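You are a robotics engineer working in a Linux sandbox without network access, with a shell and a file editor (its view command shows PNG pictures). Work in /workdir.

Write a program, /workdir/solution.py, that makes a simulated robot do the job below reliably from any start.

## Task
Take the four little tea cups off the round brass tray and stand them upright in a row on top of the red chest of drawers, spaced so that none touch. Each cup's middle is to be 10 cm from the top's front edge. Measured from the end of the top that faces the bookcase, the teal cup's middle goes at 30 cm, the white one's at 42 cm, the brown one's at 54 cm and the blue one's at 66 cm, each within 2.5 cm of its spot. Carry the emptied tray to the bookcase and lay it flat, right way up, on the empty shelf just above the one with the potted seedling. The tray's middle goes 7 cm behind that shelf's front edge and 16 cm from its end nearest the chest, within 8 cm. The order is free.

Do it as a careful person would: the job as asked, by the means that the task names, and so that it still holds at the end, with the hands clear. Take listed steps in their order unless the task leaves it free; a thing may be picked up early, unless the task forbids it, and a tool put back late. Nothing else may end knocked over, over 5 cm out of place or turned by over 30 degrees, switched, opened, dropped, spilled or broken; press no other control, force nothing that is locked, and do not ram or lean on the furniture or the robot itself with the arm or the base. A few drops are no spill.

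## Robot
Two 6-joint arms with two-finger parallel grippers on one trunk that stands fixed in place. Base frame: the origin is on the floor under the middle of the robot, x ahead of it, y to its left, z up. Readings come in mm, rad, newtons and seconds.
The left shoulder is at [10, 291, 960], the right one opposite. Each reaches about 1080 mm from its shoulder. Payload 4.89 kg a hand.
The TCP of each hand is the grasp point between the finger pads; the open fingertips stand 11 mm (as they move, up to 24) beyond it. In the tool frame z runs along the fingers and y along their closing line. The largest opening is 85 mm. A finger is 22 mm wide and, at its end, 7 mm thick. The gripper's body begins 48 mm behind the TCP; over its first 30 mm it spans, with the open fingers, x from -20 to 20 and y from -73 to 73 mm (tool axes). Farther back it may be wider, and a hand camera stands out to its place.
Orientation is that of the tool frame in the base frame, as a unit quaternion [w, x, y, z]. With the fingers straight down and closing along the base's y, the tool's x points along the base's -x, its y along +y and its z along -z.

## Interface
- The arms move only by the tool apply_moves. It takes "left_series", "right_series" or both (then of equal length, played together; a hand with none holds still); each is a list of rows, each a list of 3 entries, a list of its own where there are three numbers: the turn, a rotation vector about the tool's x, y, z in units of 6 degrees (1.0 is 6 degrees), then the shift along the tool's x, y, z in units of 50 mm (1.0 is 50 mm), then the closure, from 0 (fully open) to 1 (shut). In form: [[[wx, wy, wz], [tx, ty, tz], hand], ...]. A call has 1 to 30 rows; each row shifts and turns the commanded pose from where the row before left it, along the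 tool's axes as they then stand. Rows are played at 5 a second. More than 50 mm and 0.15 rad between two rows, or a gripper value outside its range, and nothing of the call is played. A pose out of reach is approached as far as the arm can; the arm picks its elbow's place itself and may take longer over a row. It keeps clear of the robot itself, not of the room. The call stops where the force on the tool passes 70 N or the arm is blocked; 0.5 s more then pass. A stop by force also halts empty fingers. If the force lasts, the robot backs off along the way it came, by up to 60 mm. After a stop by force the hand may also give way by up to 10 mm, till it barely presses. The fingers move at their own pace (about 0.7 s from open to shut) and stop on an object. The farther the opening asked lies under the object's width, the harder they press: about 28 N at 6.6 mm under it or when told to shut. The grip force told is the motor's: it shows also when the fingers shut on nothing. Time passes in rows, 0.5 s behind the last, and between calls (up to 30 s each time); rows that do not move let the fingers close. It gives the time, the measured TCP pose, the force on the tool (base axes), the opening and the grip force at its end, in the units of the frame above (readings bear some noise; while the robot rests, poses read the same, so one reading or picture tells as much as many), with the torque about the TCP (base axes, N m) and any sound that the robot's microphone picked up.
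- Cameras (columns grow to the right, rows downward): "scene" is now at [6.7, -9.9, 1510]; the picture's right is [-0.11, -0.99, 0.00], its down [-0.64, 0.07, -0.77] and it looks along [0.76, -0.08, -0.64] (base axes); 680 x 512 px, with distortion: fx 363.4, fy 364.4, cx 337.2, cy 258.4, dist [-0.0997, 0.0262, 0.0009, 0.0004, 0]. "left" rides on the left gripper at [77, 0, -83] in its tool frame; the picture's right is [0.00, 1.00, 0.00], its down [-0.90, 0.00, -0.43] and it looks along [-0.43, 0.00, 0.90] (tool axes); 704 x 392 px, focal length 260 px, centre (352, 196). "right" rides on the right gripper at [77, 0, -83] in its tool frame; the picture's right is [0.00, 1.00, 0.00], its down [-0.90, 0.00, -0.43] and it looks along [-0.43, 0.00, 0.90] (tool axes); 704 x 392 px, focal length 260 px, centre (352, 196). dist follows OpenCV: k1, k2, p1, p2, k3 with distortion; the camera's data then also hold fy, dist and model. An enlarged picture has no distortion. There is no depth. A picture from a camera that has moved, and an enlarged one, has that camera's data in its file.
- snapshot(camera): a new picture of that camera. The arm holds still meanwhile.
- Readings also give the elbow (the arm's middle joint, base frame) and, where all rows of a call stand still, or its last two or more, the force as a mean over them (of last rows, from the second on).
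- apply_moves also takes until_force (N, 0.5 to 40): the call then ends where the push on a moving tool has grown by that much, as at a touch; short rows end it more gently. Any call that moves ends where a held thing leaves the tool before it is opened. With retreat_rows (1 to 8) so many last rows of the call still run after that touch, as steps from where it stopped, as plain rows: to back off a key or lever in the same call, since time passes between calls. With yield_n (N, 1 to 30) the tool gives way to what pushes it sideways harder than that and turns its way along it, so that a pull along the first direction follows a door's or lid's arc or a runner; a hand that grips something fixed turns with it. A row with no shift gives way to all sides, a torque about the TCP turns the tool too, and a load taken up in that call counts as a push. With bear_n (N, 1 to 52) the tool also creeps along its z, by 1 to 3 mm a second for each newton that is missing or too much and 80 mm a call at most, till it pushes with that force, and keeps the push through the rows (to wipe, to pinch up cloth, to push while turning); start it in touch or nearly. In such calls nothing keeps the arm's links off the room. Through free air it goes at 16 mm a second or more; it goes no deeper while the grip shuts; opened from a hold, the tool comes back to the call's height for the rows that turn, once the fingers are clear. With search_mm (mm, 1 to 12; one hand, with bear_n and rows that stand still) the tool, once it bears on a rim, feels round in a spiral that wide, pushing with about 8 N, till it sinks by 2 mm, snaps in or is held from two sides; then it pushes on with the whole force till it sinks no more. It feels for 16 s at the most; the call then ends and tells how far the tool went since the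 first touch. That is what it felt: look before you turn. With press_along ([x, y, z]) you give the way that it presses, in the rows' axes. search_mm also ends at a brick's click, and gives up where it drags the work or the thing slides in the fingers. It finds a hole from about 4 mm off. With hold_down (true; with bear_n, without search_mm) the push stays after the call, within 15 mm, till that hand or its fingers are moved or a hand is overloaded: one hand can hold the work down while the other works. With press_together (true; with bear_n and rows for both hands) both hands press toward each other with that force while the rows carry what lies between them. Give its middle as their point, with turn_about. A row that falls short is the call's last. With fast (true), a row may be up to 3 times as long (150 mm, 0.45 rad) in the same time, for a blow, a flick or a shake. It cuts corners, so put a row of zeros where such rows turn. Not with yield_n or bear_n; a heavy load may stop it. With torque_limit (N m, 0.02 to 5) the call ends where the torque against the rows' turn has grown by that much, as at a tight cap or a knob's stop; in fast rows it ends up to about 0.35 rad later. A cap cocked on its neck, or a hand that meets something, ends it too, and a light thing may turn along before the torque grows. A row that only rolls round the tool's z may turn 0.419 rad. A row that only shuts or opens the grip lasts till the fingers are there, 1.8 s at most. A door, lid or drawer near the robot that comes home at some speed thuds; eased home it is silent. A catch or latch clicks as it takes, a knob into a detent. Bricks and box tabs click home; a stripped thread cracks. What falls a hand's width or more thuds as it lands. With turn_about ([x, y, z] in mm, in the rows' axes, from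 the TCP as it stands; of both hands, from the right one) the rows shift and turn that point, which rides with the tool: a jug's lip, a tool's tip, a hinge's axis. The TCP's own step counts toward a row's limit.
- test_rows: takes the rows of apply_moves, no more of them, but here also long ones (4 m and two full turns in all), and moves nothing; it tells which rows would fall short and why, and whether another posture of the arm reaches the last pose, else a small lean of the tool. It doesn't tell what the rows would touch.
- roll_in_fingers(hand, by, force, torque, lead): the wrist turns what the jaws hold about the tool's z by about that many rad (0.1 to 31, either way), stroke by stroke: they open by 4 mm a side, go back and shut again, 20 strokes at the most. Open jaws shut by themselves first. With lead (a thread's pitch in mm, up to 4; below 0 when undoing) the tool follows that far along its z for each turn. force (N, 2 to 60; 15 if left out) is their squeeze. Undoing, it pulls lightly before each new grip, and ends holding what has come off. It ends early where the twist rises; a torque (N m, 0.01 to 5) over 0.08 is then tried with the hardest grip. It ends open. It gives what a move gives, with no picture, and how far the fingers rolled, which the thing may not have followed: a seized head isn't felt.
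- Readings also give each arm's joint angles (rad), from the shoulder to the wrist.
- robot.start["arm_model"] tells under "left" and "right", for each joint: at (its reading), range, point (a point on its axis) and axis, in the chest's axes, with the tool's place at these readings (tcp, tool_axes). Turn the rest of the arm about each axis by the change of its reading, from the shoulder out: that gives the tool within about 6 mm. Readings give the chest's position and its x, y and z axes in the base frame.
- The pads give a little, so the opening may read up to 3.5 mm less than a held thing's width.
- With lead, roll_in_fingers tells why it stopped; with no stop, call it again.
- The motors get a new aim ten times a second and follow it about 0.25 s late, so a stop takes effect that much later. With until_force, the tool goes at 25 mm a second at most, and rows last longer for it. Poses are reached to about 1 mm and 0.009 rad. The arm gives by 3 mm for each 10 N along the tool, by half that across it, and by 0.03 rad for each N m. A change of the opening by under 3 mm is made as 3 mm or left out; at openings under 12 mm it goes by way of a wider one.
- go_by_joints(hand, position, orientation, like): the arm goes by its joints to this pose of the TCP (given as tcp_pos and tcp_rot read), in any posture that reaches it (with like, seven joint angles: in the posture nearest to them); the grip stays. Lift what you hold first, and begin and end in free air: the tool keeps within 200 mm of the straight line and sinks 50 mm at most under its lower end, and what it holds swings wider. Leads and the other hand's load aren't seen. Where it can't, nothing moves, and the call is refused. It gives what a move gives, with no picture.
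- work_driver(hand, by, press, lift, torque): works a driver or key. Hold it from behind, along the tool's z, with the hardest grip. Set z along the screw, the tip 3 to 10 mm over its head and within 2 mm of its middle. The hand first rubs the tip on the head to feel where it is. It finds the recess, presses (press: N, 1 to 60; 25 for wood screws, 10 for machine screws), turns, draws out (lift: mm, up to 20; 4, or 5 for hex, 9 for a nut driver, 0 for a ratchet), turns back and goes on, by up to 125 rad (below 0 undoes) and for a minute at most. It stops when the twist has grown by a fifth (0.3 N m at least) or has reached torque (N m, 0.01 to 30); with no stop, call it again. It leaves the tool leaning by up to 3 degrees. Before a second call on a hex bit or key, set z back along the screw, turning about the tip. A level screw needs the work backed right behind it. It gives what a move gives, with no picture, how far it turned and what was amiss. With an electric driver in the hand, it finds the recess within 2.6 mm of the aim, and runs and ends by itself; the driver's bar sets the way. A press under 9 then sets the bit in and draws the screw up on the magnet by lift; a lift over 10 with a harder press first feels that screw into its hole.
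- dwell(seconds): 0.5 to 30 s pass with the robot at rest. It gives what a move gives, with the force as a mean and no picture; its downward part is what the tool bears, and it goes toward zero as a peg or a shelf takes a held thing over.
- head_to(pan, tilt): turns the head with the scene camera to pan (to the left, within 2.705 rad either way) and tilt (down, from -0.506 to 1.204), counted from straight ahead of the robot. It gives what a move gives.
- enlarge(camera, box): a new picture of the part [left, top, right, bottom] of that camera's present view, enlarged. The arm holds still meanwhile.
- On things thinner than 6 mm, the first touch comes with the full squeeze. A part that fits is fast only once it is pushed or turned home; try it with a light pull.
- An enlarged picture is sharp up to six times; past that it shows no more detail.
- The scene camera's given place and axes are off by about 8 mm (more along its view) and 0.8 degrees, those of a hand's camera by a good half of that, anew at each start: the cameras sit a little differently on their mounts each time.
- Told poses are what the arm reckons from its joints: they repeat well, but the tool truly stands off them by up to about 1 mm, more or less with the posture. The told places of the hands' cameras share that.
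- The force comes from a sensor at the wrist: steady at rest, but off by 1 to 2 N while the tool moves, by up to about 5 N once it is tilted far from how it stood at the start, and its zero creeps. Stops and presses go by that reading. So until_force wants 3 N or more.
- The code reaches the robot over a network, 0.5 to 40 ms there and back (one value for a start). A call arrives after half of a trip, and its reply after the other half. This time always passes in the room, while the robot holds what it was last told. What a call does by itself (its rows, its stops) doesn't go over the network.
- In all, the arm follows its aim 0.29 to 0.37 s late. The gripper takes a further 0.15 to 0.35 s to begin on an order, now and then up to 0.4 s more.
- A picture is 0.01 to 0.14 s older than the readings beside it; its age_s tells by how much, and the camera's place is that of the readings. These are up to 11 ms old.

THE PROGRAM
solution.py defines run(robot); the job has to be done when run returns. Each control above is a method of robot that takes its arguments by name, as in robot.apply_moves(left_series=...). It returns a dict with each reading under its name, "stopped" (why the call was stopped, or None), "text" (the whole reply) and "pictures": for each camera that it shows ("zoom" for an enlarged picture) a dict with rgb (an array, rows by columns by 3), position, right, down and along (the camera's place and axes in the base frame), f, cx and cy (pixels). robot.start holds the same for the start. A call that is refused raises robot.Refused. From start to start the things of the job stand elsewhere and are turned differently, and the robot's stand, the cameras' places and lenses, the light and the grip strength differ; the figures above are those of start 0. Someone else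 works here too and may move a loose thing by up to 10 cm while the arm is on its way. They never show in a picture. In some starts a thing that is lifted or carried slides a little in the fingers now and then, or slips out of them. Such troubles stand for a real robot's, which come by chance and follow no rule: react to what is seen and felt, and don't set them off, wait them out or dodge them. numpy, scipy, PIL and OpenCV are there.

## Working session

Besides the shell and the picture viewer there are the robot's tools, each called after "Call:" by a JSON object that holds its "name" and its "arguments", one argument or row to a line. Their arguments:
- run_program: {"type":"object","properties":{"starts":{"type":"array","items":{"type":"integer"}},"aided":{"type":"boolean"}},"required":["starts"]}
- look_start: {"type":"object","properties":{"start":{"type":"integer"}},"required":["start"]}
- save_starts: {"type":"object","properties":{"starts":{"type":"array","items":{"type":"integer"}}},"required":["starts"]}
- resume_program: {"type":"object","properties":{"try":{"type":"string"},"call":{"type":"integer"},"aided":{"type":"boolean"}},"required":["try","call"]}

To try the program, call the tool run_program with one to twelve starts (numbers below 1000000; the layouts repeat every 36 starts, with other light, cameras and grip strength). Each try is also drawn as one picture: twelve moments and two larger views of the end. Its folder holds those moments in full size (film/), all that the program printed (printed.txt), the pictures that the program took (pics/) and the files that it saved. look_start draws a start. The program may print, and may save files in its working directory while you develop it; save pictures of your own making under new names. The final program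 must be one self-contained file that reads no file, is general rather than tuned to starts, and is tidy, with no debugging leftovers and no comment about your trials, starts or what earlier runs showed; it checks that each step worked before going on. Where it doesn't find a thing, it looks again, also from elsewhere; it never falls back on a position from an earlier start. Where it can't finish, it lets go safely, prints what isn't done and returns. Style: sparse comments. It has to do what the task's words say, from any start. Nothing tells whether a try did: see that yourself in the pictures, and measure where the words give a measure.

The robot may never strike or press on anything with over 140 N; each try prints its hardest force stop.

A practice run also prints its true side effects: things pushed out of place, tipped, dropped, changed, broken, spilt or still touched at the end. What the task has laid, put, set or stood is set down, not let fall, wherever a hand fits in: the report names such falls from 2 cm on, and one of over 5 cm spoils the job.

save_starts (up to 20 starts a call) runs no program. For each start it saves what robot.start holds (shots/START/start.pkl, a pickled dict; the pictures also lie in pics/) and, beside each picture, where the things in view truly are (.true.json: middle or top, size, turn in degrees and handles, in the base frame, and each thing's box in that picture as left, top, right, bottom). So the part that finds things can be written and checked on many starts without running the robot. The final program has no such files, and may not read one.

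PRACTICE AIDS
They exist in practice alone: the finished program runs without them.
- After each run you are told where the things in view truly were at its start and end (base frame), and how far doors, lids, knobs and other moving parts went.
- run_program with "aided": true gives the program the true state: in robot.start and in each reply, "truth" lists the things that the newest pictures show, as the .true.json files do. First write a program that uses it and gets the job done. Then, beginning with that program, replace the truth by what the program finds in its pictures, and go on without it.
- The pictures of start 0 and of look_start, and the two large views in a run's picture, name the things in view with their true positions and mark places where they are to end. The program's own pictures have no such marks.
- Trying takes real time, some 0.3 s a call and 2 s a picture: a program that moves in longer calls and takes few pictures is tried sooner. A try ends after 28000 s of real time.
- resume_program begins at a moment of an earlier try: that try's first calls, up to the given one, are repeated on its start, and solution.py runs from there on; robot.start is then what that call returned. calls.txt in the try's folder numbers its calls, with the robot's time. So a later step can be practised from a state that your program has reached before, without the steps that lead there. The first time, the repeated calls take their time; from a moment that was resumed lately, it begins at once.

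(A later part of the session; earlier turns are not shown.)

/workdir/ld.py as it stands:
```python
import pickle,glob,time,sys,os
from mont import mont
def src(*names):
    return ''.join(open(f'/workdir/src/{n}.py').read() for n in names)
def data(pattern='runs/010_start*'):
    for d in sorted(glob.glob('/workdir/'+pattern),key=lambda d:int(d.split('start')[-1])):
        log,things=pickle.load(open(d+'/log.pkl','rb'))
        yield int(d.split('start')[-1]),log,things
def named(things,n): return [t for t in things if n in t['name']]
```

```bash
cd /workdir && cat src/c_move.py src/d_view.py
```

```text
def closure(opening):
    return float(np.clip(1 - opening / OPENING, 0, 1))


class Body:
    """Moves the hands along paths that keep clear of what has been found so far."""

    def __init__(self, robot):
        self.robot, self.state = robot, robot.start
        self.arms = {hand: Arm(robot.start, hand) for hand in ('left', 'right')}
        self.aim = {hand: self.measured_pose(hand) for hand in self.arms}
        self.grip = {hand: closure(self.width(hand)) for hand in self.arms}
        self.trail = []
        self.chest = self.shelf = self.depth = None
        self.posts = np.zeros((0, 4))

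    def tool(self, hand):
        w, x, y, z = self.state[hand + '_tcp_rot']
        return np.array(self.state[hand + '_tcp_pos'], float), Rotation.from_quat([x, y, z, w]).as_matrix()

    def measured_pose(self, hand):
        p, axes = self.tool(hand)
        tilt = float(np.degrees(np.arccos(np.clip(-axes[2, 2], -1, 1))))
        if tilt < 3:
            return Pose(p, bearing(-axes[:, 0]), 0.0)
        az = bearing(axes[:, 2])
        return Pose(p, az, tilt, bearing(Pose(p, az, tilt).axes.T @ axes[:, 0]))

    def width(self, hand):
        return self.state[hand + '_gripper_width']

    def room(self, spheres):
        """How far the spheres stay from the chest with its handles, the wall, the bookcase and loose things."""
        far, distances = 3000, [np.full(len(spheres), 500.0)]
        if self.chest:
            local = self.chest.local(spheres)
            distances += [box_distance(local, (0, 0, -far), (far, far, 0)),
                          box_distance(local, (0, -30, -far), (far, far, -85)), self.depth - local[:, 1]]
        if self.shelf:
            distances.append(box_distance(self.shelf.local(spheres), (-25, -8, -far), (far, far, far)))
        if len(self.posts):
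            distances.append(post_distance(spheres, self.posts))
        return float(np.min(np.min(distances, axis=0) - spheres[:, 3]))

    def clearance(self, hand, poses, fingers=True):
        least, last = np.inf, None
        for pose in poses:
            solved = self.arms[hand].solve(pose)
            if solved is None or (last is not None and np.abs(solved[0] - last).max() > 0.6):
                return -np.inf
            spheres = np.vstack([solved[1], carried(FINGER_SPHERES, pose)]) if fingers else solved[1]
            least, last = min(least, self.room(spheres)), solved[0]
        return least

    def play(self, hand, poses, **options):
        """Follows the poses; gives the reason if the robot stopped short."""
        for first in range(0, len(poses), 30):
            p, axes = self.tool(hand)
            rows, part = [], poses[first:first + 30]
            for pose in part:
                turn = Rotation.from_matrix(axes.T @ pose.axes).as_rotvec()
                shift = axes.T @ (pose.p - p)
                turn *= min(1.0, 0.148 / max(np.linalg.norm(turn), 1e-9))
                shift *= min(1.0, 49.5 / max(np.linalg.norm(shift), 1e-9))
                rows.append([(turn / np.radians(6)).tolist(), (shift / 50).tolist(), self.grip[hand]])
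                p, axes = p + axes @ shift, axes @ Rotation.from_rotvec(turn).as_matrix()
            self.state = self.robot.apply_moves(**{hand + '_series': rows}, **options)
            p, axes = self.tool(hand)
            misses = [np.linalg.norm(pose.p - p) + 100 * np.linalg.norm(pose.axes - axes) for pose in part]
            if self.state['stopped'] or misses[-1] > 20:
                reached = int(np.argmin(misses))
                self.trail += part[:reached]
                self.aim[hand] = part[reached]._replace(p=p)
                return self.state['stopped'] or 'the arm fell short'
            self.trail += part
            self.aim[hand] = part[-1]
        return None

    def line(self, hand, goal, step=40.0, **options):
        start = self.aim[hand]
        return self.play(hand, between(start, goal._replace(az=start.az + wrap(goal.az - start.az)), step), **options)

    def jaws(self, hand, opening):
        self.grip[hand] = closure(opening)
        self.state = self.robot.apply_moves(**{hand + '_series': [[[0, 0, 0], [0, 0, 0], self.grip[hand]]]})

    def route(self, hand, goal, start=None, step=40.0, detours=150):
        """A free path to the goal: direct if possible, else by way of a point above both ends."""
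        start = start or self.aim[hand]
        margin = min(20.0, self.clearance(hand, [start]) - 3, self.clearance(hand, [goal]) - 3)
        turn, chance = wrap(goal.az - start.az), np.random.default_rng(0)
        for attempt in range(2 + detours):
            end = goal._replace(az=start.az + (turn - np.copysign(360, turn) if attempt % 2 else turn))
            corners = [start, end]
            if attempt > 1:
                spread = min(1.0, attempt / 40)
                p = at_height((start.p + end.p) / 2, max(start.p[2], end.p[2]))
                p += spread * chance.uniform((-250, -200, 0), (80, 200, 150))
                az, tilt = (start.az + end.az) / 2, (start.tilt + end.tilt) / 2
                corners.insert(1, Pose(p, az + spread * chance.uniform(-50, 50),
                                       tilt * (1 - spread * chance.uniform()), (start.roll + end.roll) / 2))
            path = [pose for a, b in zip(corners, corners[1:]) for pose in between(a, b, step)]
            if self.clearance(hand, [start] + path) > max(margin, -20):
                return path
        return None

    def travel(self, hand, goal):
        path = self.route(hand, goal)
        stop = self.play(hand, path) if path else 'no free way'
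        if stop:
            raise Trouble(f'the {hand} hand did not get to {np.round(goal.p)}: {stop}')

    def park(self, hand):
        place = np.array([330.0, -440.0, 900.0]) * self.arms[hand].flip
        if np.linalg.norm(self.aim[hand].p - place) > 5:
            self.travel(hand, Pose(place, 0.0, 0.0))

class View:
    """One picture with its camera; mount is the found error of a hand camera's place."""

    def __init__(self, picture, opening=None, mount=None):
        self.rgb = np.ascontiguousarray(picture['rgb'][..., :3]).astype(np.float32)
        self.focal = np.array([picture['f'], picture.get('fy') or picture['f']])
        self.middle = np.array([picture['cx'], picture['cy']])
        self.dist = np.zeros(5) if picture.get('dist') is None else np.array(picture['dist'], float)
        self.told = (np.array(picture['position'], float),
                     Rotation.from_matrix(np.array([picture[k] for k in ('right', 'down', 'along')]).T).as_matrix())
        self.opening = opening
        self.remount(np.zeros(6) if mount is None else mount)

    def remount(self, mount):
        position, axes = self.told
        self.position = position + axes @ mount[:3]
        self.axes = axes @ Rotation.from_rotvec(mount[3:]).as_matrix()

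    def project(self, points):
        """Pixels of the points, and whether they are in sight."""
        local = (points - self.position) @ self.axes
        depth = np.maximum(local[..., 2], 1e-3)
        x, y = np.clip(local[..., 0] / depth, -1.6, 1.6), np.clip(local[..., 1] / depth, -1.6, 1.6)
        k1, k2, p1, p2, k3 = self.dist
        r2 = x * x + y * y
        gain = 1 + r2 * (k1 + r2 * (k2 + r2 * k3))
        uv = np.stack([x * gain + 2 * p1 * x * y + p2 * (r2 + 2 * x * x),
                       y * gain + p1 * (r2 + 2 * y * y) + 2 * p2 * x * y], -1) * self.focal + self.middle
        size = np.array(self.rgb.shape[1::-1])
        seen = (local[..., 2] > 20) & np.all((uv > 2) & (uv < size - 3), axis=-1)
        if self.opening is not None:
            seen &= ~self.behind_fingers(local)
        return uv, seen

    def behind_fingers(self, local):
        rays = local @ LENS_AXES.T
        hidden = np.zeros(rays.shape[:-1], bool)
        for face in (14.0, 0.0, -14.0):
            share = (face - LENS[0]) / np.minimum(rays[..., 0], -1e-6)
            out = np.abs(share * rays[..., 1]) - self.opening / 2
            back = fingertip(self.opening) + 9 - (LENS[2] + share * rays[..., 2])
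            hidden |= (share < 1) & (back > 0) & ((out > -5) & (out < 15 + 0.8 * back) | (back > 68))
        return hidden

    def sample(self, points):
        """Colours at a grid of points, and whether they are in sight."""
        uv, seen = self.project(points)
        uv = (uv - 0.5).astype(np.float32)
        return cv2.remap(self.rgb, uv[..., 0], uv[..., 1], cv2.INTER_LINEAR, borderMode=cv2.BORDER_REPLICATE), seen

    def ray(self, pixel):
        matrix = np.array([[self.focal[0], 0, self.middle[0]], [0, self.focal[1], self.middle[1]], [0, 0, 1]])
        x, y = cv2.undistortPoints(np.array([[pixel]], float), matrix, self.dist).ravel()
        return unit(self.axes @ [x, y, 1])

    def on_level(self, pixel, z):
        ray = self.ray(pixel)
        return self.position + ray * (z - self.position[2]) / ray[2]

    def slide(self, points, z):
        """The points at height z that hide the given ones or are hidden by them."""
        rays = points - self.position
        return self.position + rays * (z - self.position[2]) / rays[..., 2:]


def tone(rgb):
    return np.log(rgb + 16.0)


def hue_and_saturation(rgb):
    hsv = cv2.cvtColor(rgb.astype(np.float32) / 255, cv2.COLOR_RGB2HSV)
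    return wrap(hsv[..., 0]), hsv[..., 1]


def balanced(view):
    """The channel gains that make the pale parts of the picture grey."""
    saturation = hue_and_saturation(view.rgb)[1]
    pale = np.median(view.rgb[saturation <= np.percentile(saturation, 20)], axis=0) + 1
    return pale.mean() / pale


def flat_grid(origin, first, us, second, vs):
    return origin + np.asarray(us)[:, None, None] * first + np.asarray(vs)[None, :, None] * second


def level_grid(centre, half, step):
    offsets = np.arange(-half, half + step / 2, step)
    return flat_grid(centre, heading(0), offsets, heading(90), offsets)


def circle_grid(centre, radii, count=72):
    spokes = np.array([heading(az) for az in np.arange(count) * 360 / count])
    return centre + spokes[:, None] * np.asarray(radii, float)[None, :, None]


def edge_field(view, grid, faint=0.07):
    """Edges on a grid as complex numbers: up to 1 in size, at twice the angle of their normal."""
    rgb, seen = view.sample(grid)
    shade, seen = tone(rgb), ndimage.binary_erosion(seen)
    slope = sum((ndimage.gaussian_filter(shade[..., c], 1.0, order=(1, 0))
                 + 1j * ndimage.gaussian_filter(shade[..., c], 1.0, order=(0, 1))) ** 2 for c in range(3))
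    return slope * seen / (np.abs(slope) + faint ** 2), seen


def ring_votes(field, radius):
    """For each cell, the share of a circle round it that lies on edges; the radius is in cells."""
    cells = np.arange(-int(radius) - 5, int(radius) + 6)
    offset = cells[:, None] + 1j * cells
    ring = np.exp(-0.5 * ((np.abs(offset) - radius) / 1.2) ** 2)
    kernel = ring / ring.sum() * np.exp(2j * np.angle(offset))
    return sum(cv2.filter2D(part(field).astype(np.float32), -1, part(kernel).astype(np.float32),
                            borderType=cv2.BORDER_CONSTANT) for part in (np.real, np.imag))


def peaks(values, floor, spacing):
    """Indices of the local maxima, highest first."""
    best = (values == ndimage.maximum_filter(values, spacing)) & (values > floor)
    return sorted(zip(*np.nonzero(best)), key=lambda index: -values[index])
```

```bash
cd /workdir && cat src/e_find.py src/f_eyes.py
```

```text
def fit_ring(view, centre, edges, reach):
    """Shifts and widens level circles till they lie on edges; gives their middle and scale."""
    step = reach / 16
    offsets = np.arange(-48, 49) * step
    blur = max(0.3, 0.7 * np.linalg.norm(centre - view.position) / view.focal[0])
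    response = 0
    for radius in edges:
        rgb, seen = view.sample(circle_grid(centre, radius + offsets))
        slope = np.linalg.norm(ndimage.gaussian_filter1d(tone(rgb), blur / step, axis=1, order=1), axis=-1)
        response = response + seen * slope / (slope + 0.25 * step)
    spokes = circle_grid(np.zeros(3), [1.0])[:, 0, :2]
    trials = np.array(list(itertools.product(range(-16, 17), range(-16, 17), range(-8, 9))))
    index = np.rint(trials[:, :2] @ spokes.T + trials[:, 2:]).astype(int) + len(offsets) // 2
    score = response[np.arange(len(spokes)), index].sum(1)
    x, y, wider = step * np.average(trials, 0, np.maximum(score - 0.98 * score.max(), 0) + 1e-12)
    return centre + [x, y, 0], 1 + wider / np.mean(edges)


def find_rims(view, centre, half, spread=1.0):
    """The middles of the cup rims about level with a point; their size in the picture gives their distance."""
    grid = level_grid(centre, half, 1.0)
    field = edge_field(view, grid)[0]
    scales = np.geomspace(1 / spread, spread, 1 + 2 * int(np.log(spread) / 0.025))
    votes = np.array([ring_votes(field, np.mean(RIM_EDGES) * scale) for scale in scales])
    rims = []
    for i, j in peaks(votes.max(0), 0.5, 55)[:4]:
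        rough = scales[votes[:, i, j].argmax()]
        rim, scale = fit_ring(view, grid[i, j], np.multiply(RIM_EDGES, rough), 3.0)
        rims.append(view.position + (rim - view.position) / (rough * scale))
    return rims


def find_tray(view, near, half=130.0):
    """The middle of the tray's underside, if it lies level with the given point and near it."""
    grid = level_grid(near + TRAY_RIM * UP, half + TRAY_R + 10, 2.0)
    found = peaks(ring_votes(edge_field(view, grid)[0], TRAY_R / 2.0), 0.25, 30)
    return fit_ring(view, grid[found[0]], [TRAY_R], 5.0)[0] - TRAY_RIM * UP if found else None


def brass_patches(view):
    """The middle pixels of the brass-coloured patches, largest first."""
    hue, saturation = hue_and_saturation(cv2.GaussianBlur(view.rgb, (0, 0), 1.0) * balanced(view))
    brass = ndimage.binary_opening((hue > 35) & (hue < 62) & (saturation > 0.5), iterations=1)
    stats = cv2.connectedComponentsWithStats(ndimage.binary_closing(brass, iterations=4).astype(np.uint8))[2][1:]
    return [(x + w / 2, y + h / 2) for x, y, w, h, area in sorted(stats, key=lambda s: -s[4]) if area > 150]


def glaze(view, rim):
    """The colour of a cup's near wall against that of its inside, in the terms of GLAZES."""
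    toward = bearing(view.position - rim)
    spokes = np.array([heading(toward + turn) for turn in range(-50, 51, 5)])[:, None]
    depths = np.arange(2.0, 7.0)[:, None] * UP
    wall, inside = (np.median(tone(view.sample(rim + radius * spokes - depths)[0]), axis=(0, 1))
                    for radius in (CUP_R - 1, 5.0))
    red, green, blue = wall - inside
    return red - green, blue - green, (red + green + blue) / 3


def name_cups(rims, glazes):
    weights = np.array([1, 1, 0.3])
    unlike = cdist(np.reshape(glazes, (-1, 3)) * weights, np.array(list(GLAZES.values())) * weights)
    return {list(GLAZES)[j]: rims[i] for i, j in zip(*linear_sum_assignment(unlike)) if unlike[i, j] < 0.4}


def find_seedling(view):
    """The ray to green leaves that rise from a broad terracotta patch."""
    rgb = cv2.GaussianBlur(view.rgb, (0, 0), 0.8) * balanced(view)
    hue, saturation = hue_and_saturation(rgb)
    clay = (hue > 10) & (hue < 23) & (saturation > 0.45)
    clay = cv2.morphologyEx(clay.astype(np.uint8), cv2.MORPH_OPEN, np.ones((13, 13), np.uint8))
    leaves = (hue > 70) & (hue < 150) & (saturation > 0.3)
    wood = (hue > 0) & (hue < 50) & (saturation > 0.2)
    score = (ndimage.gaussian_filter(leaves * 1.0, 3) * ndimage.uniform_filter(wood * 1.0, 35) ** 2
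             * np.roll(ndimage.gaussian_filter(clay * 1.0, 8), -22, axis=0))
    row, column = np.unravel_index(score.argmax(), score.shape)
    return view.ray((column, row)) if score.max() > 0.04 else None


def line_strength(views, origin, across, offsets, way, span, tray=None):
    """For parallel lines in a plane, how well the pictures agree that an edge runs along each."""
    grid = flat_grid(origin, across, offsets, way, np.linspace(*span, 80))
    total = count = 0
    for view in views:
        rgb, seen = view.sample(grid)
        if tray is not None:
            for height, radius in ((0, TRAY_R - 15), (TRAY_RIM, TRAY_R + 8), (CUP_H + TRAY_FLOOR, TRAY_R - 10)):
                seen &= np.linalg.norm((view.slide(grid, tray[2] + height) - tray)[..., :2], axis=-1) > radius
        fine, broad = (ndimage.gaussian_filter1d(tone(rgb), blur, axis=0, order=1) for blur in (1.0, 2.5))
        share = seen.mean(1)
        slope = (np.clip(fine - broad, -0.06, 0.06) * seen[..., None]).mean(1) / (share[:, None] + 0.01)
        contrast = np.maximum(np.sum(slope * unit((fine * seen[..., None]).mean(1)), axis=1), 0)
        weight = np.minimum(share / 0.25, 1)
        total, count = total + weight * np.sqrt(contrast / (contrast + 0.015)), count + weight
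    return (total / (count + 0.2)) ** 2


def find_top(views, tray, turns):
    """The top that the tray lies on, from the point of its front edge before the tray, and its depth."""
    offsets, depths = np.arange(0, 260, 2.0), np.arange(200, 600, 2.0)
    lines = np.array([line_strength(views, tray, -heading(az), offsets, heading(az + 90), (-60, 650), tray)
                      for az in turns])
    if lines.max() < 0.3:
        raise Trouble("the chest's front edge was not found")
    weights = np.maximum(lines - 0.85 * lines.max(), 0)
    az = np.average(turns, weights=weights.sum(1))
    top = Ledge(tray - offsets[weights.sum(0).argmax()] * heading(az), heading(az), heading(az + 90))
    return top, depths[line_strength(views, top.corner, top.back, depths, top.along, (0, 600), tray).argmax()]


def find_corner(views, top, depth, tray):
    offsets = np.arange(20, 300, 2.0)
    ends = line_strength(views, top.corner, -top.along, offsets, top.back, (20, depth - 20), tray)
    if ends.max() < 0.4:
        raise Trouble("the chest's end was not found")
    return top.point(-offsets[ends.argmax()], 0)


def find_clutter(views, chest, depth, tray):
    """Posts wherever no picture shows the bare red top round the row of spots."""
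    grid = flat_grid(chest.corner, chest.along, np.arange(200, 900, 12.0), chest.back, np.arange(15, depth - 15, 12.0))
    bare = np.linalg.norm(grid - tray, axis=-1) < TRAY_R + 60
    for view in views:
        rgb, seen = view.sample(grid)
        hue, saturation = hue_and_saturation(rgb)
        bare |= seen & (np.abs(hue) < 22) & (saturation > 0.15)
    covered = ndimage.binary_opening(~bare)
    return (np.c_[grid, np.zeros(covered.shape + (1,))] + [0, 0, 150, 25])[covered & ~ndimage.binary_erosion(covered)]


def board_votes(views, origin, back, backs, across, offsets, way, span):
    """Where the front of a board runs: two edges a board's thickness apart, the second at the offset."""
    edges = np.array([line_strength(views, origin + distance * back, across, offsets, way, span)
                      for distance in backs])
    return np.sqrt(edges * np.max([np.roll(edges, cells, axis=1) for cells in range(8, 14)], axis=0))


def crossing(view, ray, chest, back):
    """How high above the chest's top a ray passes at this distance behind its front."""
    eye, slope = chest.local(view.position), chest.local(chest.corner + ray)
    return eye[2] + slope[2] * (back - eye[1]) / slope[1]


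def find_shelf(views, chest, seedling):
    """The first board above the first view's ray to the seedling, from its front corner by the chest."""
    backs = np.arange(-60, 180, 3.0)
    floors = crossing(views[0], seedling, chest, backs)[:, None]
    heights = np.arange(floors.min() - 30, floors.max() + 280, 2.0)
    votes = board_votes(views, chest.corner, chest.back, backs, UP, heights, chest.along, (-560, -160))
    votes *= (heights > floors) & (heights < floors + 280)
    i, j = np.unravel_index(votes.argmax(), votes.shape)
    edge, ends = chest.point(0, backs[i], heights[j]), np.arange(-20, 220, 2.0)
    sides = board_votes(views, edge, chest.back, np.arange(-15, 7, 3.0), -chest.along, ends, UP, (-200, 250))
    NOTES.append((votes, sides))
    if min(votes.max(), sides.max()) < 0.45:
        return None
    return Ledge(edge - chest.along * ends[sides.max(0).argmax()], chest.back, -chest.along)

NOTES = []


def vantage(target, az, tilt, distance):
    """The pose whose hand camera has the target in the part of its view that the fingers leave free."""
    pose = Pose(target, az, tilt)
    return pose.moved(-pose.axes @ (LENS + distance * np.array([-0.216, 0, 0.976])))


class Eyes:
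    """Takes pictures, and measures how each camera sits on its mount."""

    def __init__(self, body):
        self.body, self.robot = body, body.robot
        self.mounts = {camera: np.zeros(6) for camera in ('scene', 'left', 'right')}
        self.head = np.array(self.robot.start['pictures']['scene']['position'], float)

    def view(self, camera, picture):
        return View(picture, None if camera == 'scene' else self.body.width(camera), self.mounts[camera])

    def look(self, camera):
        return self.view(camera, self.robot.snapshot(camera=camera)['pictures'][camera])

    def face(self, point):
        x, y, z = point - self.head
        self.robot.head_to(pan=float(np.arctan2(y, x)), tilt=float(np.clip(np.arctan2(-z, np.hypot(x, y)), -0.5, 1.2)))

    def enlarge(self, camera, low, high):
        size = self.robot.start['pictures'][camera]['rgb'].shape[1::-1]
        box = np.clip([low, high], 0, size).astype(int).ravel().tolist()
        return self.view(camera, self.robot.enlarge(camera=camera, box=box)['pictures']['zoom'])

    def zoom(self, point, half):
        """Turns the head to a point and enlarges what lies round it."""
        self.face(point)
        lens = self.robot.start['pictures']['scene']
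        middle, reach = np.array([lens['cx'], lens['cy']]), lens['f'] * half / np.linalg.norm(point - self.head)
        return self.enlarge('scene', middle - (reach, 0.75 * reach), middle + (reach, 0.75 * reach))

    def tour(self, hand, target, distance, count):
        """Takes the hand camera to poses round the target that differ as much as they can."""
        body = self.body
        options = [vantage(target, az, tilt, distance) for tilt in (-35, -20, 0, 20, 32) for az in range(-180, 180, 15)]
        options = [pose for pose in options if body.clearance(hand, [pose]) > 30]

        def unlike(a, b):
            turn = np.arccos(np.clip((np.sum(a.axes * b.axes) - 1) / 2, -1, 1))
            return min(turn, 1.5) + 1.5 * np.arccos(min(1.0, a.axes[:, 2] @ b.axes[:, 2]))

        chosen = sorted(options, key=lambda pose: unlike(pose, body.aim[hand]))[:1]
        while 0 < len(chosen) < count:
            chosen.append(max(options, key=lambda pose: min(unlike(pose, other) for other in chosen)))
        for pose in sorted(chosen, key=lambda pose: body.arms[hand].solve(pose)[0][5]):
            if body.route(hand, pose):
                body.travel(hand, pose)
                yield pose

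    def calibrate(self, hand, near):
        """Solves for the cups' rims and two cameras' mounts together; gives the rims' height and the views."""
        views, sightings = [], []
        for pose in itertools.chain([None], self.tour(hand, near, 240, 5)):
            views.append(self.look(hand) if pose else self.zoom(near, 150))
            view, rims = views[-1], find_rims(views[-1], near, 135, 1.12)
            if pose and len(rims) == len(GLAZES):
                pixels = np.vstack([view.project(circle_grid(rim, [CUP_R + 8]))[0][:, 0] for rim in rims])
                view = self.enlarge(hand, pixels.min(0), pixels.max(0))
                rims = find_rims(view, np.mean(rims, axis=0), 135, 1.03)
            if len(rims) == len(GLAZES):
                sightings.append((view, view.slide(np.array(rims), near[2])))
        if len(sightings) < 4 or sightings[0][0] is not views[0]:
            raise Trouble(f'the {hand} camera did not see the cups from enough sides')
        first = sightings[0][1]
        pixels = [view.project(rims[linear_sum_assignment(cdist(first - first.mean(0), rims - rims.mean(0)))[1]])[0]
                  for view, rims in sightings]
        # The unknowns: both mounts in units of their doubt, the rims' common height, the rims' places.
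        doubt = np.array([[5, 5, 10, 0.009, 0.009, 0.009], [3, 3, 6, 0.005, 0.005, 0.005]])

        def misses(x):
            mounts, rims = x[:12].reshape(2, 6) * doubt, np.c_[x[13:].reshape(-1, 2), np.full(len(first), x[12])]
            errors = []
            for i, ((view, _), seen) in enumerate(zip(sightings, pixels)):
                view.remount(mounts[min(i, 1)])
                errors.append((view.project(rims)[0] - seen) * np.linalg.norm(near - view.position) / view.focal)
            return np.r_[np.ravel(errors), 0.4 * x[:12]]

        fit = least_squares(misses, np.r_[np.zeros(12), near[2], first[:, :2].ravel()], loss='soft_l1', f_scale=0.6)
        NOTES.append(fit.fun[:-12])
        if np.sort(np.abs(fit.fun[:-12]))[-2] > 3:
            raise Trouble(f"the {hand} camera's pictures of the cups do not agree")
        self.mounts['scene'], self.mounts[hand] = fit.x[:12].reshape(2, 6) * doubt
        for i, view in enumerate(views):
            view.remount(self.mounts[hand if i else 'scene'])
        return fit.x[12], views
```

```bash
cd /workdir && cat src/g_plan.py src/h_job.py src/z_dev.py dev.sh mk.sh
```

```text
CUP_OPEN, CUP_SHUT, CUP_WIDTHS, CUP_LIFT = 76.0, 50.0, (54.0, 65.0), 55.0
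TRAY_OPEN, TRAY_WIDTHS, TRAY_LIFT = 40.0, (5.0, 18.0), 50.0
# The lower finger goes under the tray's rim, so that has to overhang the board.
TRAY_PINCH_R, TRAY_OVERHANG_BACK = 98.0, 58.0

Move = namedtuple('Move', 'colour hand pick drop')


def cup_grips(body, hand, rim, opening):
    """Poses with the fingers round a rim that keep clear of everything, with their worth, best first."""
    rated = []
    for tilt, az in itertools.product((0, 12, 22, -15, -25, -35), range(-180, 180, 10)):
        pose = Pose(rim, az, tilt).backed(-5)
        fingers = body.room(finger_points(pose, opening))
        arm = body.clearance(hand, [pose, pose.moved(90 * UP)], fingers=False) if fingers > 3 else 0
        if arm > 12:
            rated.append((min(fingers, 12) + 0.1 * min(arm, 50) - 0.08 * abs(tilt), pose))
    return sorted(rated, key=lambda grip: -grip[0])


def plan_move(body, colour, hand, rim, goal):
    """The best way found for this hand to stand a cup at the goal, with its worth."""
    picks = cup_grips(body, hand, rim, CUP_OPEN)
    drops = cup_grips(body, hand, goal, OPENING) if picks else []
    for worth, pick in picks[:25]:
        alike = sorted((0.02 * abs(wrap(drop.az - pick.az)) - value, i) for i, (value, drop) in enumerate(drops)
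                       if drop.tilt == pick.tilt)
        for drop in (drops[i][1] for _, i in alike[:5]):
            if (body.route(hand, drop.moved(CUP_LIFT * UP), pick.moved(CUP_LIFT * UP), detours=0)
                    and body.route(hand, pick.moved(90 * UP))):
                return worth, Move(colour, hand, pick, drop)
    return None


def tray_grip(tray, az):
    return Pose(tray - TRAY_PINCH_R * heading(az) + 10 * UP, az, 70.0, 90.0)


def tray_path(body, hand, tray, az):
    """Poses that take the tray round the bookcase's side to above its place, turning it as suits the arm."""
    shelf, lane = body.shelf, -TRAY_R - 25
    along, back, up = shelf.local(tray)
    corners = [(along, back, up + 25)]
    if along < 0:
        corners += [(along, min(back, -60), TRAY_LIFT), (-85, lane, TRAY_LIFT), (60, lane, TRAY_LIFT),
                    (TRAY_ALONG, -70, TRAY_LIFT)]
    corners = [Pose(shelf.point(*corner), 0, 0) for corner in corners + [(TRAY_ALONG, TRAY_OVERHANG_BACK, TRAY_LIFT)]]
    ways = {0: (0.0, body.arms[hand].solve(tray_grip(tray, az))[0], [])}
    for middle in (pose.p for a, b in zip(corners, corners[1:]) for pose in between(a, b, 15)):
        onward = {}
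        for turn in {turn + change for turn in ways for change in (-2, 0, 2)}:
            pose = tray_grip(middle, az + turn)
            solved = body.arms[hand].solve(pose)
            if solved and body.room(solved[1]) > 15:
                onward[turn] = min(((effort + np.sum((solved[0] - joints) ** 2), solved[0], path + [pose])
                                    for before, (effort, joints, path) in ways.items() if abs(before - turn) <= 2),
                                   key=lambda way: way[0])
        ways = onward
    square = [way for turn, way in ways.items() if abs(wrap(az + turn - bearing(shelf.back))) <= 12]
    return min(square, key=lambda way: way[0])[2] if square else None


class Job:
    """Looks, takes the one step that is needed next, and looks again."""

    def __init__(self, robot):
        self.robot, self.body = robot, Body(robot)
        self.eyes = Eyes(self.body)
        self.clutter, self.cups, self.tray = np.zeros((0, 4)), {}, None

    def seek_tray(self):
        for pan, tilt in ((0.0, 0.6), (-0.7, 0.6), (0.7, 0.6), (0.0, 0.95)):
            self.robot.head_to(pan=pan, tilt=tilt)
            wide = self.eyes.look('scene')
            for pixel in [pixel for pixel in brass_patches(wide) if wide.ray(pixel)[2] < -0.3][:6]:
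                guess = wide.on_level(pixel, wide.position[2] - 500)
                close = self.eyes.zoom(guess, 230)
                rims = find_rims(close, guess, 200, 1.5)
                if len(rims) == len(GLAZES):
                    tray = find_tray(close, np.median(rims, axis=0) - (CUP_H + TRAY_FLOOR) * UP)
                    if tray is not None:
                        return tray, wide
        raise Trouble('the tray with its cups was not found')

    def survey_chest(self):
        body, eyes, rim_height = self.body, self.eyes, CUP_H + TRAY_FLOOR
        tray, wide = self.seek_tray()
        top, body.depth = find_top([wide], tray, np.arange(-25, 25.1, 0.5))
        # Until the bookcase has been measured, all that lies beside the tray counts as taken.
        body.chest = top._replace(corner=top.point(-400, 0))
        body.shelf = Ledge(tray - (TRAY_R + 25) * top.along - 80 * top.back, top.back, -top.along)
        level, views = eyes.calibrate('left', tray + rim_height * UP)
        self.tray = find_tray(views[0], at_height(tray, level - rim_height))
        if self.tray is None:
            raise Trouble('the tray was not found under the cups')
        views += [eyes.look('left') for _ in eyes.tour('left', self.tray + 420 * top.along, 340, 2)]
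        body.park('left')
        eyes.face(self.tray + 250 * top.along)
        views.append(eyes.look('scene'))
        top, body.depth = find_top(views, self.tray, bearing(top.back) + np.arange(-2.4, 2.5, 0.2))
        body.chest = top._replace(corner=find_corner(views, top, body.depth, self.tray))
        body.shelf = Ledge(body.chest.point(-35, 15), top.back, -top.along)
        body.posts = self.clutter = find_clutter(views, body.chest, body.depth, self.tray)

    def survey_shelf(self):
        body, eyes, chest = self.body, self.eyes, self.body.chest
        self.look_over()
        views = eyes.calibrate('right', self.tray + (CUP_H + TRAY_FLOOR) * UP)[1]
        body.park('right')
        for along, up in ((-450, 50), (-750, 50), (-450, 350), (-450, -300)):
            eyes.face(chest.point(along, 0, up))
            wide = eyes.look('scene')
            seedling = find_seedling(wide)
            if seedling is not None:
                break
        else:
            raise Trouble('the seedling was not found')
        views.insert(0, wide)
        target = chest.point(-260, 50, crossing(wide, seedling, chest, 50) + 100)
        for i, (tilt, turn) in enumerate(((30, 20), (55, -25), (85, 10), (45, 0), (70, -20), (95, -10))):
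            poses = (vantage(target, bearing(chest.back) + turn + more, tilt, distance)
                     for more in (0, -15, 15, -30, 30, -45) for distance in (320, 260))
            pose = next((pose for pose in poses if body.clearance('right', [pose]) > 30
                         and body.route('right', pose)), None)
            if pose:
                body.travel('right', pose)
                views.append(eyes.look('right'))
            shelf = find_shelf(views, chest, seedling) if i >= 2 else None
            if shelf:
                body.shelf = shelf
                return
        raise Trouble('the shelf above the seedling was not found')

    def on_tray(self, point):
        return self.tray is not None and not self.shelved() and gap(point, self.tray) < TRAY_R - 15

    def shelved(self):
        return self.tray is not None and bool(self.body.chest.local(self.tray)[0] < -50)

    def spot(self, colour):
        return self.body.chest.point(SPOT_ALONG[colour], SPOT_BACK, CUP_H)

    def rims_in(self, view, centre, half):
        """The rims in a view, each at the height that it has where it stands."""
        level = self.body.chest.corner[2] + CUP_H
        rims = [view.slide(rim, level) for rim in find_rims(view, at_height(centre, level + 3), half)]
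        return [view.slide(rim, level + TRAY_FLOOR) if self.on_tray(rim) else rim for rim in rims]

    def keep_clear(self, but=None):
        cups = [(*rim, CUP_R) for colour, rim in self.cups.items() if colour != but]
        self.body.posts = np.vstack([self.clutter] + cups)

    def look_over(self):
        """Finds the tray and the cups anew, with the arms out of the way."""
        for hand in self.body.arms:
            self.body.park(hand)
        chest, rims, glazes = self.body.chest, [], []
        tray_view = self.see_tray()
        places = [self.tray] + [chest.point(along, 130) for along in (360, 600, 120, 840)]
        for place in places[self.shelved():]:
            view = tray_view if place is self.tray else self.eyes.zoom(place + 25 * UP, 200)
            for rim in self.rims_in(view, place, 200):
                if abs((rim - place) @ chest.along) < 155 and all(gap(rim, other) > 30 for other in rims):
                    rims.append(rim)
                    glazes.append(glaze(view, rim))
            self.cups = name_cups(rims, glazes)
            if len(self.cups) == len(GLAZES):
                break
        self.keep_clear()

    def see_tray(self):
        """Finds the tray where it was last or else elsewhere; gives a picture with the tray in its middle."""
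        chest, shelf = self.body.chest, self.body.shelf
        for place in ([self.tray] + [chest.point(along, 120) for along in (100, 300, 500)]
                      + [shelf.point(TRAY_ALONG, TRAY_BACK)]):
            view = self.eyes.zoom(place + 25 * UP, 200)
            tray = find_tray(view, place)
            if tray is not None:
                self.tray = tray
                return view if gap(tray, place) < 50 else self.eyes.zoom(tray + 25 * UP, 200)
        raise Trouble('the tray is no longer to be seen')

    def misplaced(self):
        return [colour for colour in SPOT_ALONG
                if colour not in self.cups or gap(self.cups[colour], self.spot(colour)) > 14]

    def is_free(self, place, colour):
        return (gap(place, self.tray) > TRAY_R + CUP_R + 6
                and all(gap(place, rim) > 2 * CUP_R + 12 for other, rim in self.cups.items() if other != colour))

    def next_move(self):
        """A cup to its spot if one can go there; else one that is in the way to a place where it can wait."""
        waiting = [colour for colour in self.misplaced() if colour in self.cups]
        chest = self.body.chest

        def plan(colour, hand, goal):
            self.keep_clear(but=colour)
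            return self.is_free(goal, colour) and plan_move(self.body, colour, hand, self.cups[colour], goal)

        for hand in ('left', 'right'):
            plans = [found for found in (plan(colour, hand, self.spot(colour)) for colour in waiting) if found]
            if plans:
                return max(plans, key=lambda found: found[0])[1]
        rests = [chest.point(along, back, CUP_H) for along in range(240, 661, 60) for back in (100, 190)]
        for colour in waiting:
            rim = self.cups[colour]
            if self.on_tray(rim) or any(gap(rim, self.spot(other)) < 80 for other in waiting if other != colour):
                for hand, rest in itertools.product(('left', 'right'), rests):
                    found = all(gap(rest, self.spot(other)) > 80 for other in waiting) and plan(colour, hand, rest)
                    if found:
                        return found[1]
        return None

    def holds(self, hand, widths):
        return widths[0] < self.body.width(hand) < widths[1]

    def set_down(self, hand, rest, force, opening):
        """Lowers what the hand holds till it is borne, which should be about at the given pose, and opens."""
        if not self.body.line(hand, rest.moved(12 * UP), 5, until_force=force):
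            self.body.line(hand, rest.moved(-14 * UP), 2.5, until_force=force)
        self.body.jaws(hand, opening)

    def carry(self, hand, grip, path, widths, opening):
        """Lifts gently and follows the path; after a mishap, puts back what the hand still holds."""
        body = self.body
        body.trail = []
        for leg in (between(grip, grip.moved(25 * UP), 5), path):
            stop = body.play(hand, leg)
            if stop or not self.holds(hand, widths):
                if self.holds(hand, widths):
                    body.play(hand, body.trail[:2:-1])
                    self.set_down(hand, grip, 6, opening)
                return stop or 'it slid out of the fingers'
        return None

    def move_cup(self, move):
        body, (colour, hand, pick, drop) = self.body, move
        self.keep_clear(but=colour)
        body.grip[hand] = closure(CUP_OPEN)
        body.travel(hand, pick.moved(90 * UP))
        for height in (90, 40):
            body.line(hand, pick.moved(height * UP))
            known, found = dict(self.cups), set()
            for rim in self.rims_in(self.eyes.look(hand), known[colour], 130):
                name = min(known, key=lambda name: gap(known[name], rim))
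                found.add(name if gap(known[name], rim) < 12 else None)
                self.cups[name] = rim
            self.keep_clear(but=colour)
            turned = [Pose(self.cups[colour], pick.az + turn, pick.tilt).backed(-5) for turn in (0, -5, 5, -10, 10)]
            turned = [pose for pose in turned if body.clearance(hand, [pose], fingers=False) > 8
                      and body.room(finger_points(pose, CUP_OPEN)) > 2]
            if None in found or colour not in found or not turned:
                body.line(hand, pick.moved(90 * UP))
                raise Trouble(f'the {colour} cup or its neighbour is not where it was')
            pick = turned[0]
        body.line(hand, pick.moved(30 * UP))
        mishap = body.line(hand, pick, 6, until_force=5)
        if not mishap:
            body.jaws(hand, CUP_SHUT)
            lifted = pick.moved(CUP_LIFT * UP)
            path = body.route(hand, drop.moved(CUP_LIFT * UP), lifted, 25, 0)
            if path and self.holds(hand, CUP_WIDTHS):
                path = between(pick.moved(25 * UP), lifted, 8) + path
                mishap = self.carry(hand, pick, path, CUP_WIDTHS, CUP_OPEN)
            else:
                mishap = 'the fingers did not close on it' if path else 'no free way'
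        if mishap:
            body.jaws(hand, CUP_OPEN)
        else:
            self.set_down(hand, drop, 4, OPENING)
        body.line(hand, body.aim[hand].moved(80 * UP), 20)
        if mishap:
            raise Trouble(f'the {colour} cup was not carried over: {mishap}')

    def confirm_tray(self, hand):
        tray = find_tray(self.eyes.look(hand), self.tray)
        if tray is None or gap(tray, self.tray) > 15:
            raise Trouble('the tray is not where it was')
        self.tray = tray

    def draw_tray(self, hand):
        """Hooks the fingertips behind the tray's near wall and draws it till its rim overhangs enough."""
        body, chest = self.body, self.body.chest

        def hook(turn):
            return Pose(self.tray - 70 * chest.back + 26 * UP, bearing(chest.back) + turn, 15.0)

        turn = max((0, -15, 15, -30, 30), key=lambda turn: min(25, body.clearance(hand, [hook(turn)], False)))
        body.grip[hand] = closure(TRAY_OPEN)
        body.travel(hand, hook(turn).moved(90 * UP))
        self.confirm_tray(hand)
        body.line(hand, hook(turn).moved(25 * UP))
        body.line(hand, hook(turn).moved(-8 * UP), 3, until_force=4)
        if body.aim[hand].p[2] < hook(turn).p[2] + 10:
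            pull = (chest.local(self.tray)[1] - TRAY_OVERHANG_BACK + 17) * chest.back
            body.line(hand, body.aim[hand].moved(3 * UP))
            body.line(hand, body.aim[hand].moved(-pull), 5, until_force=15)
            self.tray = self.tray - pull
        body.line(hand, body.aim[hand].moved(8 * chest.back))
        body.line(hand, body.aim[hand].moved(70 * UP))

    def carry_tray(self, hand):
        body = self.body
        az = bearing(body.chest.back)
        body.grip[hand] = closure(TRAY_OPEN)
        body.travel(hand, tray_grip(self.tray, az).backed(60).moved(80 * UP))
        self.confirm_tray(hand)
        grip, path = tray_grip(self.tray, az), tray_path(body, hand, self.tray, az)
        if not path:
            raise Trouble('there is no free way for the tray')
        body.line(hand, grip.backed(60), 20)
        mishap = body.line(hand, grip, 6, until_force=5)
        if not mishap:
            body.jaws(hand, 0)
            if self.holds(hand, TRAY_WIDTHS):
                mishap = self.carry(hand, grip, path, TRAY_WIDTHS, TRAY_OPEN)
            else:
                mishap = 'the fingers did not close on it'
        if mishap:
            body.jaws(hand, TRAY_OPEN)
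        else:
            self.set_down(hand, path[-1].moved(-TRAY_LIFT * UP), 6, TRAY_OPEN)
            self.tray = at_height(body.shelf.point(TRAY_ALONG, TRAY_OVERHANG_BACK), body.tool(hand)[0][2] - 9)
        body.line(hand, body.aim[hand].backed(70), 15)
        if mishap:
            raise Trouble(f'the tray was not carried over: {mishap}')

    def tray_done(self):
        return (self.shelved() and gap(self.tray, self.body.shelf.point(TRAY_ALONG, TRAY_BACK)) < 45
                and self.body.shelf.local(self.tray)[1] > 35)

    def step(self):
        """Does what is needed next; false if nothing is."""
        self.look_over()
        move = self.next_move()
        if move:
            self.move_cup(move)
        elif not self.tray_done() and len(self.cups) == len(GLAZES) and not any(map(self.on_tray, self.cups.values())):
            deep = not self.shelved() and self.body.chest.local(self.tray)[1] > TRAY_OVERHANG_BACK + 7
            self.draw_tray('right') if deep else self.carry_tray('right')
        elif self.undone():
            raise Trouble('no way to go on was found')
        else:
            return False
        return True

    def undone(self):
        return ([f'the {colour} cup is not on its spot' for colour in self.misplaced()]
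                + ([] if self.tray_done() else ['the tray is not on its shelf']))


def insist(action, tries):
    for left in reversed(range(tries)):
        try:
            return action()
        except Trouble as trouble:
            if not left:
                raise
            print(f'Trying again, as {trouble}.')


def run(robot):
    job = Job(robot)

    def survey(part):
        for hand in job.body.arms:
            job.body.park(hand)
        part()

    try:
        insist(lambda: survey(job.survey_chest), 3)
        insist(lambda: survey(job.survey_shelf), 3)
        for _ in range(20):
            if not insist(job.step, 5):
                break
    except Trouble as trouble:
        print(f'Stopped, as {trouble}.')
    print('Not done: ' + '; '.join(job.undone()) if job.undone() else 'Done.')


import pickle, time, sys, io, traceback
_run = run
class Spy:
    def __init__(s, robot):
        s.r, s.start, s.Refused, s.pics, s.n = robot, robot.start, robot.Refused, [], 0
        s.f = open('dev.txt', 'w'); s.truth = {}; s.cups = []; s.t = 0
        s.note(robot.start)
    def note(s, reply):
        th = reply.get('truth') or []
        for t in th:
            s.truth[t['name']] = t
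        return th
    def log(s, *a):
        print(*a, file=s.f, flush=True)
    def __getattr__(s, name):
        fn = getattr(s.r, name)
        def call(**kw):
            reply = fn(**kw); s.n += 1
            th = s.note(reply); who = [f.name for f in traceback.extract_stack()[-6:-1] if f.name not in ('<lambda>', 'insist', 'run', '<listcomp>', 'step', 'play', 'survey')][-3:]
            s.t = reply.get('time_s', s.t)
            brief = [(t['name'][-3:], [round(v) for v in t['centre']], t['tilt']) for t in th if t['name'] in ('tea cup', 'offering tray')]
            if name in ('snapshot', 'enlarge'):
                p = list(reply['pictures'].values())[0]
                s.pics.append((s.n, kw['camera'], name, who, p, th, {k: v.copy() for k, v in JOB[0].eyes.mounts.items()}, None if kw['camera'] == 'scene' else JOB[0].body.width(kw['camera'])))
                s.log(s.n, s.t, name, kw['camera'], who, brief)
            elif name == 'apply_moves':
                h = 'left' if 'left_series' in kw else 'right'
                s.log(s.n, s.t, h, len(kw[h + '_series']), who, reply[h + '_tcp_pos'], 'F', reply[h + '_wrist_force'], 'T', reply[h + '_ft_torque'], 'w', reply[h + '_gripper_width'], reply[h + '_finger_force'], reply['stopped'] or '',
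                      [l for l in reply['text'].split('\n') if not l.startswith(('left', 'right', 'chest', 'head', 'time', 'stopped'))] or '')
            return reply
        return call
JOB = []
def run(robot):
    spy = Spy(robot)
    np.set_printoptions(precision=1, suppress=True, linewidth=200)
    init = Job.__init__
    def hook(self, r):
        JOB.append(self); init(self, r)
    Job.__init__ = hook
    def after(name, fn):
        old = getattr(Job, name)
        def new(self, *a):
            out = old(self, *a)
            try: fn(self, out, *a)
            except Exception as e: spy.log('#', name, 'no truth', repr(e))
            return out
        setattr(Job, name, new)
    corner = lambda: np.array(spy.truth['apothecary chest top']['top']) + [-178, -490, 0]
    after('survey_chest', lambda j, o: (spy.log('# mounts', j.eyes.mounts, 'res', np.abs(NOTES[-1]).max().round(2), NOTES[-1].std().round(2), len(NOTES[-1]) // 8), spy.log('# chest', j.body.chest.corner, round(bearing(j.body.chest.back), 2), j.body.depth, len(j.clutter)), spy.log('# chest err', j.body.chest.corner - corner())))
    after('survey_shelf', lambda j, o: (spy.log('# shelf', j.body.shelf.corner - j.body.chest.corner, [round(float(v.max()), 2) for v in NOTES[-1]], 'res', [(np.abs(n).max().round(2), len(n) // 8) for n in NOTES if not isinstance(n, tuple)]), spy.log('# shelf err', j.body.shelf.corner - corner() - [78, -70, 190])))
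    def seen(j, o):
        spy.log('# seen', {k: v.round() for k, v in j.cups.items()}, j.tray.round())
        cups = [np.array(t['centre']) for p in spy.pics[-3:] for t in p[5] if t['name'] == 'tea cup']
        spy.log('# seen err', {k: min((v - c for c in cups), key=lambda d: np.hypot(*d[:2]))[:2] for k, v in j.cups.items()}, (j.tray - spy.truth['offering tray']['centre'])[:2])
    after('look_over', seen)
    after('next_move', lambda j, o: spy.log('# move', o))
    after('confirm_tray', lambda j, o, h: spy.log('# tray err', (j.tray - spy.truth['offering tray']['centre'])[:2]))
    t0 = time.process_time()
    try:
        _run(spy)
    finally:
        spy.log('# cpu', round(time.process_time() - t0), 'sim', spy.t, 'calls', spy.n, 'pics', len(spy.pics))
        for p in spy.pics: p[4]['rgb'] = cv2.imencode('.png', p[4]['rgb'])[1]
        pickle.dump(spy.pics, open('pics.pkl', 'wb'))
sh mk.sh a_head.py b_arm.py c_move.py d_view.py e_find.py f_eyes.py g_plan.py h_job.py z_dev.py
cd /workdir/src; cat "$@" > ../solution.py
```

```bash
cd /workdir && sh dev.sh && python -c "import ast;ast.parse(open('solution.py').read())" && wc -l solution.py && cat ed.py dl.py mont.py && ls runs | tail -5
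```

```text
1110 solution.py
def sub(name, old, new, count=1):
    p=f'/workdir/src/{name}.py'; s=open(p).read()
    assert s.count(old)>=1, (name, old[:60])
    assert count!=1 or s.count(old)==1, ('many', old[:60])
    open(p,'w').write(s.replace(old,new))
def block(name, start, end, new):
    p=f'/workdir/src/{name}.py'; s=open(p).read()
    i=s.index(start); j=s.index(end,i+1) if end else len(s)
    open(p,'w').write(s[:i]+new+s[j:])
from ld import *
exec(src('a_head','b_arm','c_move','d_view','e_find','f_eyes','g_plan','h_job'))
np.set_printoptions(precision=1,suppress=True,linewidth=200)
X,Y=heading(0),heading(90)
class P:
    def __init__(s,rec):
        s.n,s.cam,s.kind,s.who,s.pic,s.th,s.mounts,s.open=rec
        s.pic=dict(s.pic,rgb=cv2.imdecode(s.pic['rgb'],-1))
    def view(s,mount=None): return View(s.pic,s.open,s.mounts[s.cam] if mount is None else mount)
    def bgr(s): return cv2.cvtColor(s.pic['rgb'][...,:3],cv2.COLOR_RGB2BGR)
    def cups(s): return np.array([at_height(t['centre'],t['foot_top_z'][1]) for t in named(s.th,'tea cup')])
def load(run): return [P(r) for r in pickle.load(open(f'/workdir/runs/{run}/pics.pkl','rb'))]
def corner_of(ps): return np.array([t for p in ps for t in named(p.th,'chest top')][0]['top'])+[-178,-490,0.]
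import sys,cv2,numpy as np
def mont(files,out,cols=2,w=None):
    ims=[cv2.imread(f) if isinstance(f,str) else f for f in files]
    if w: ims=[cv2.resize(i,(w,int(i.shape[0]*w/i.shape[1])),interpolation=cv2.INTER_AREA) for i in ims]
    H=max(i.shape[0] for i in ims); W=max(i.shape[1] for i in ims)
    ims=[cv2.copyMakeBorder(i,0,H-i.shape[0],0,W-i.shape[1],0) for i in ims]
    while len(ims)%cols: ims.append(np.zeros((H,W,3),np.uint8))
    cv2.imwrite(out,np.vstack([np.hstack(ims[k:k+cols]) for k in range(0,len(ims),cols)]))
if __name__=='__main__':
    mont(sys.argv[3:],sys.argv[1],int(sys.argv[2]))
010_start5
010_start6
010_start9
011_start0
011_start14
```

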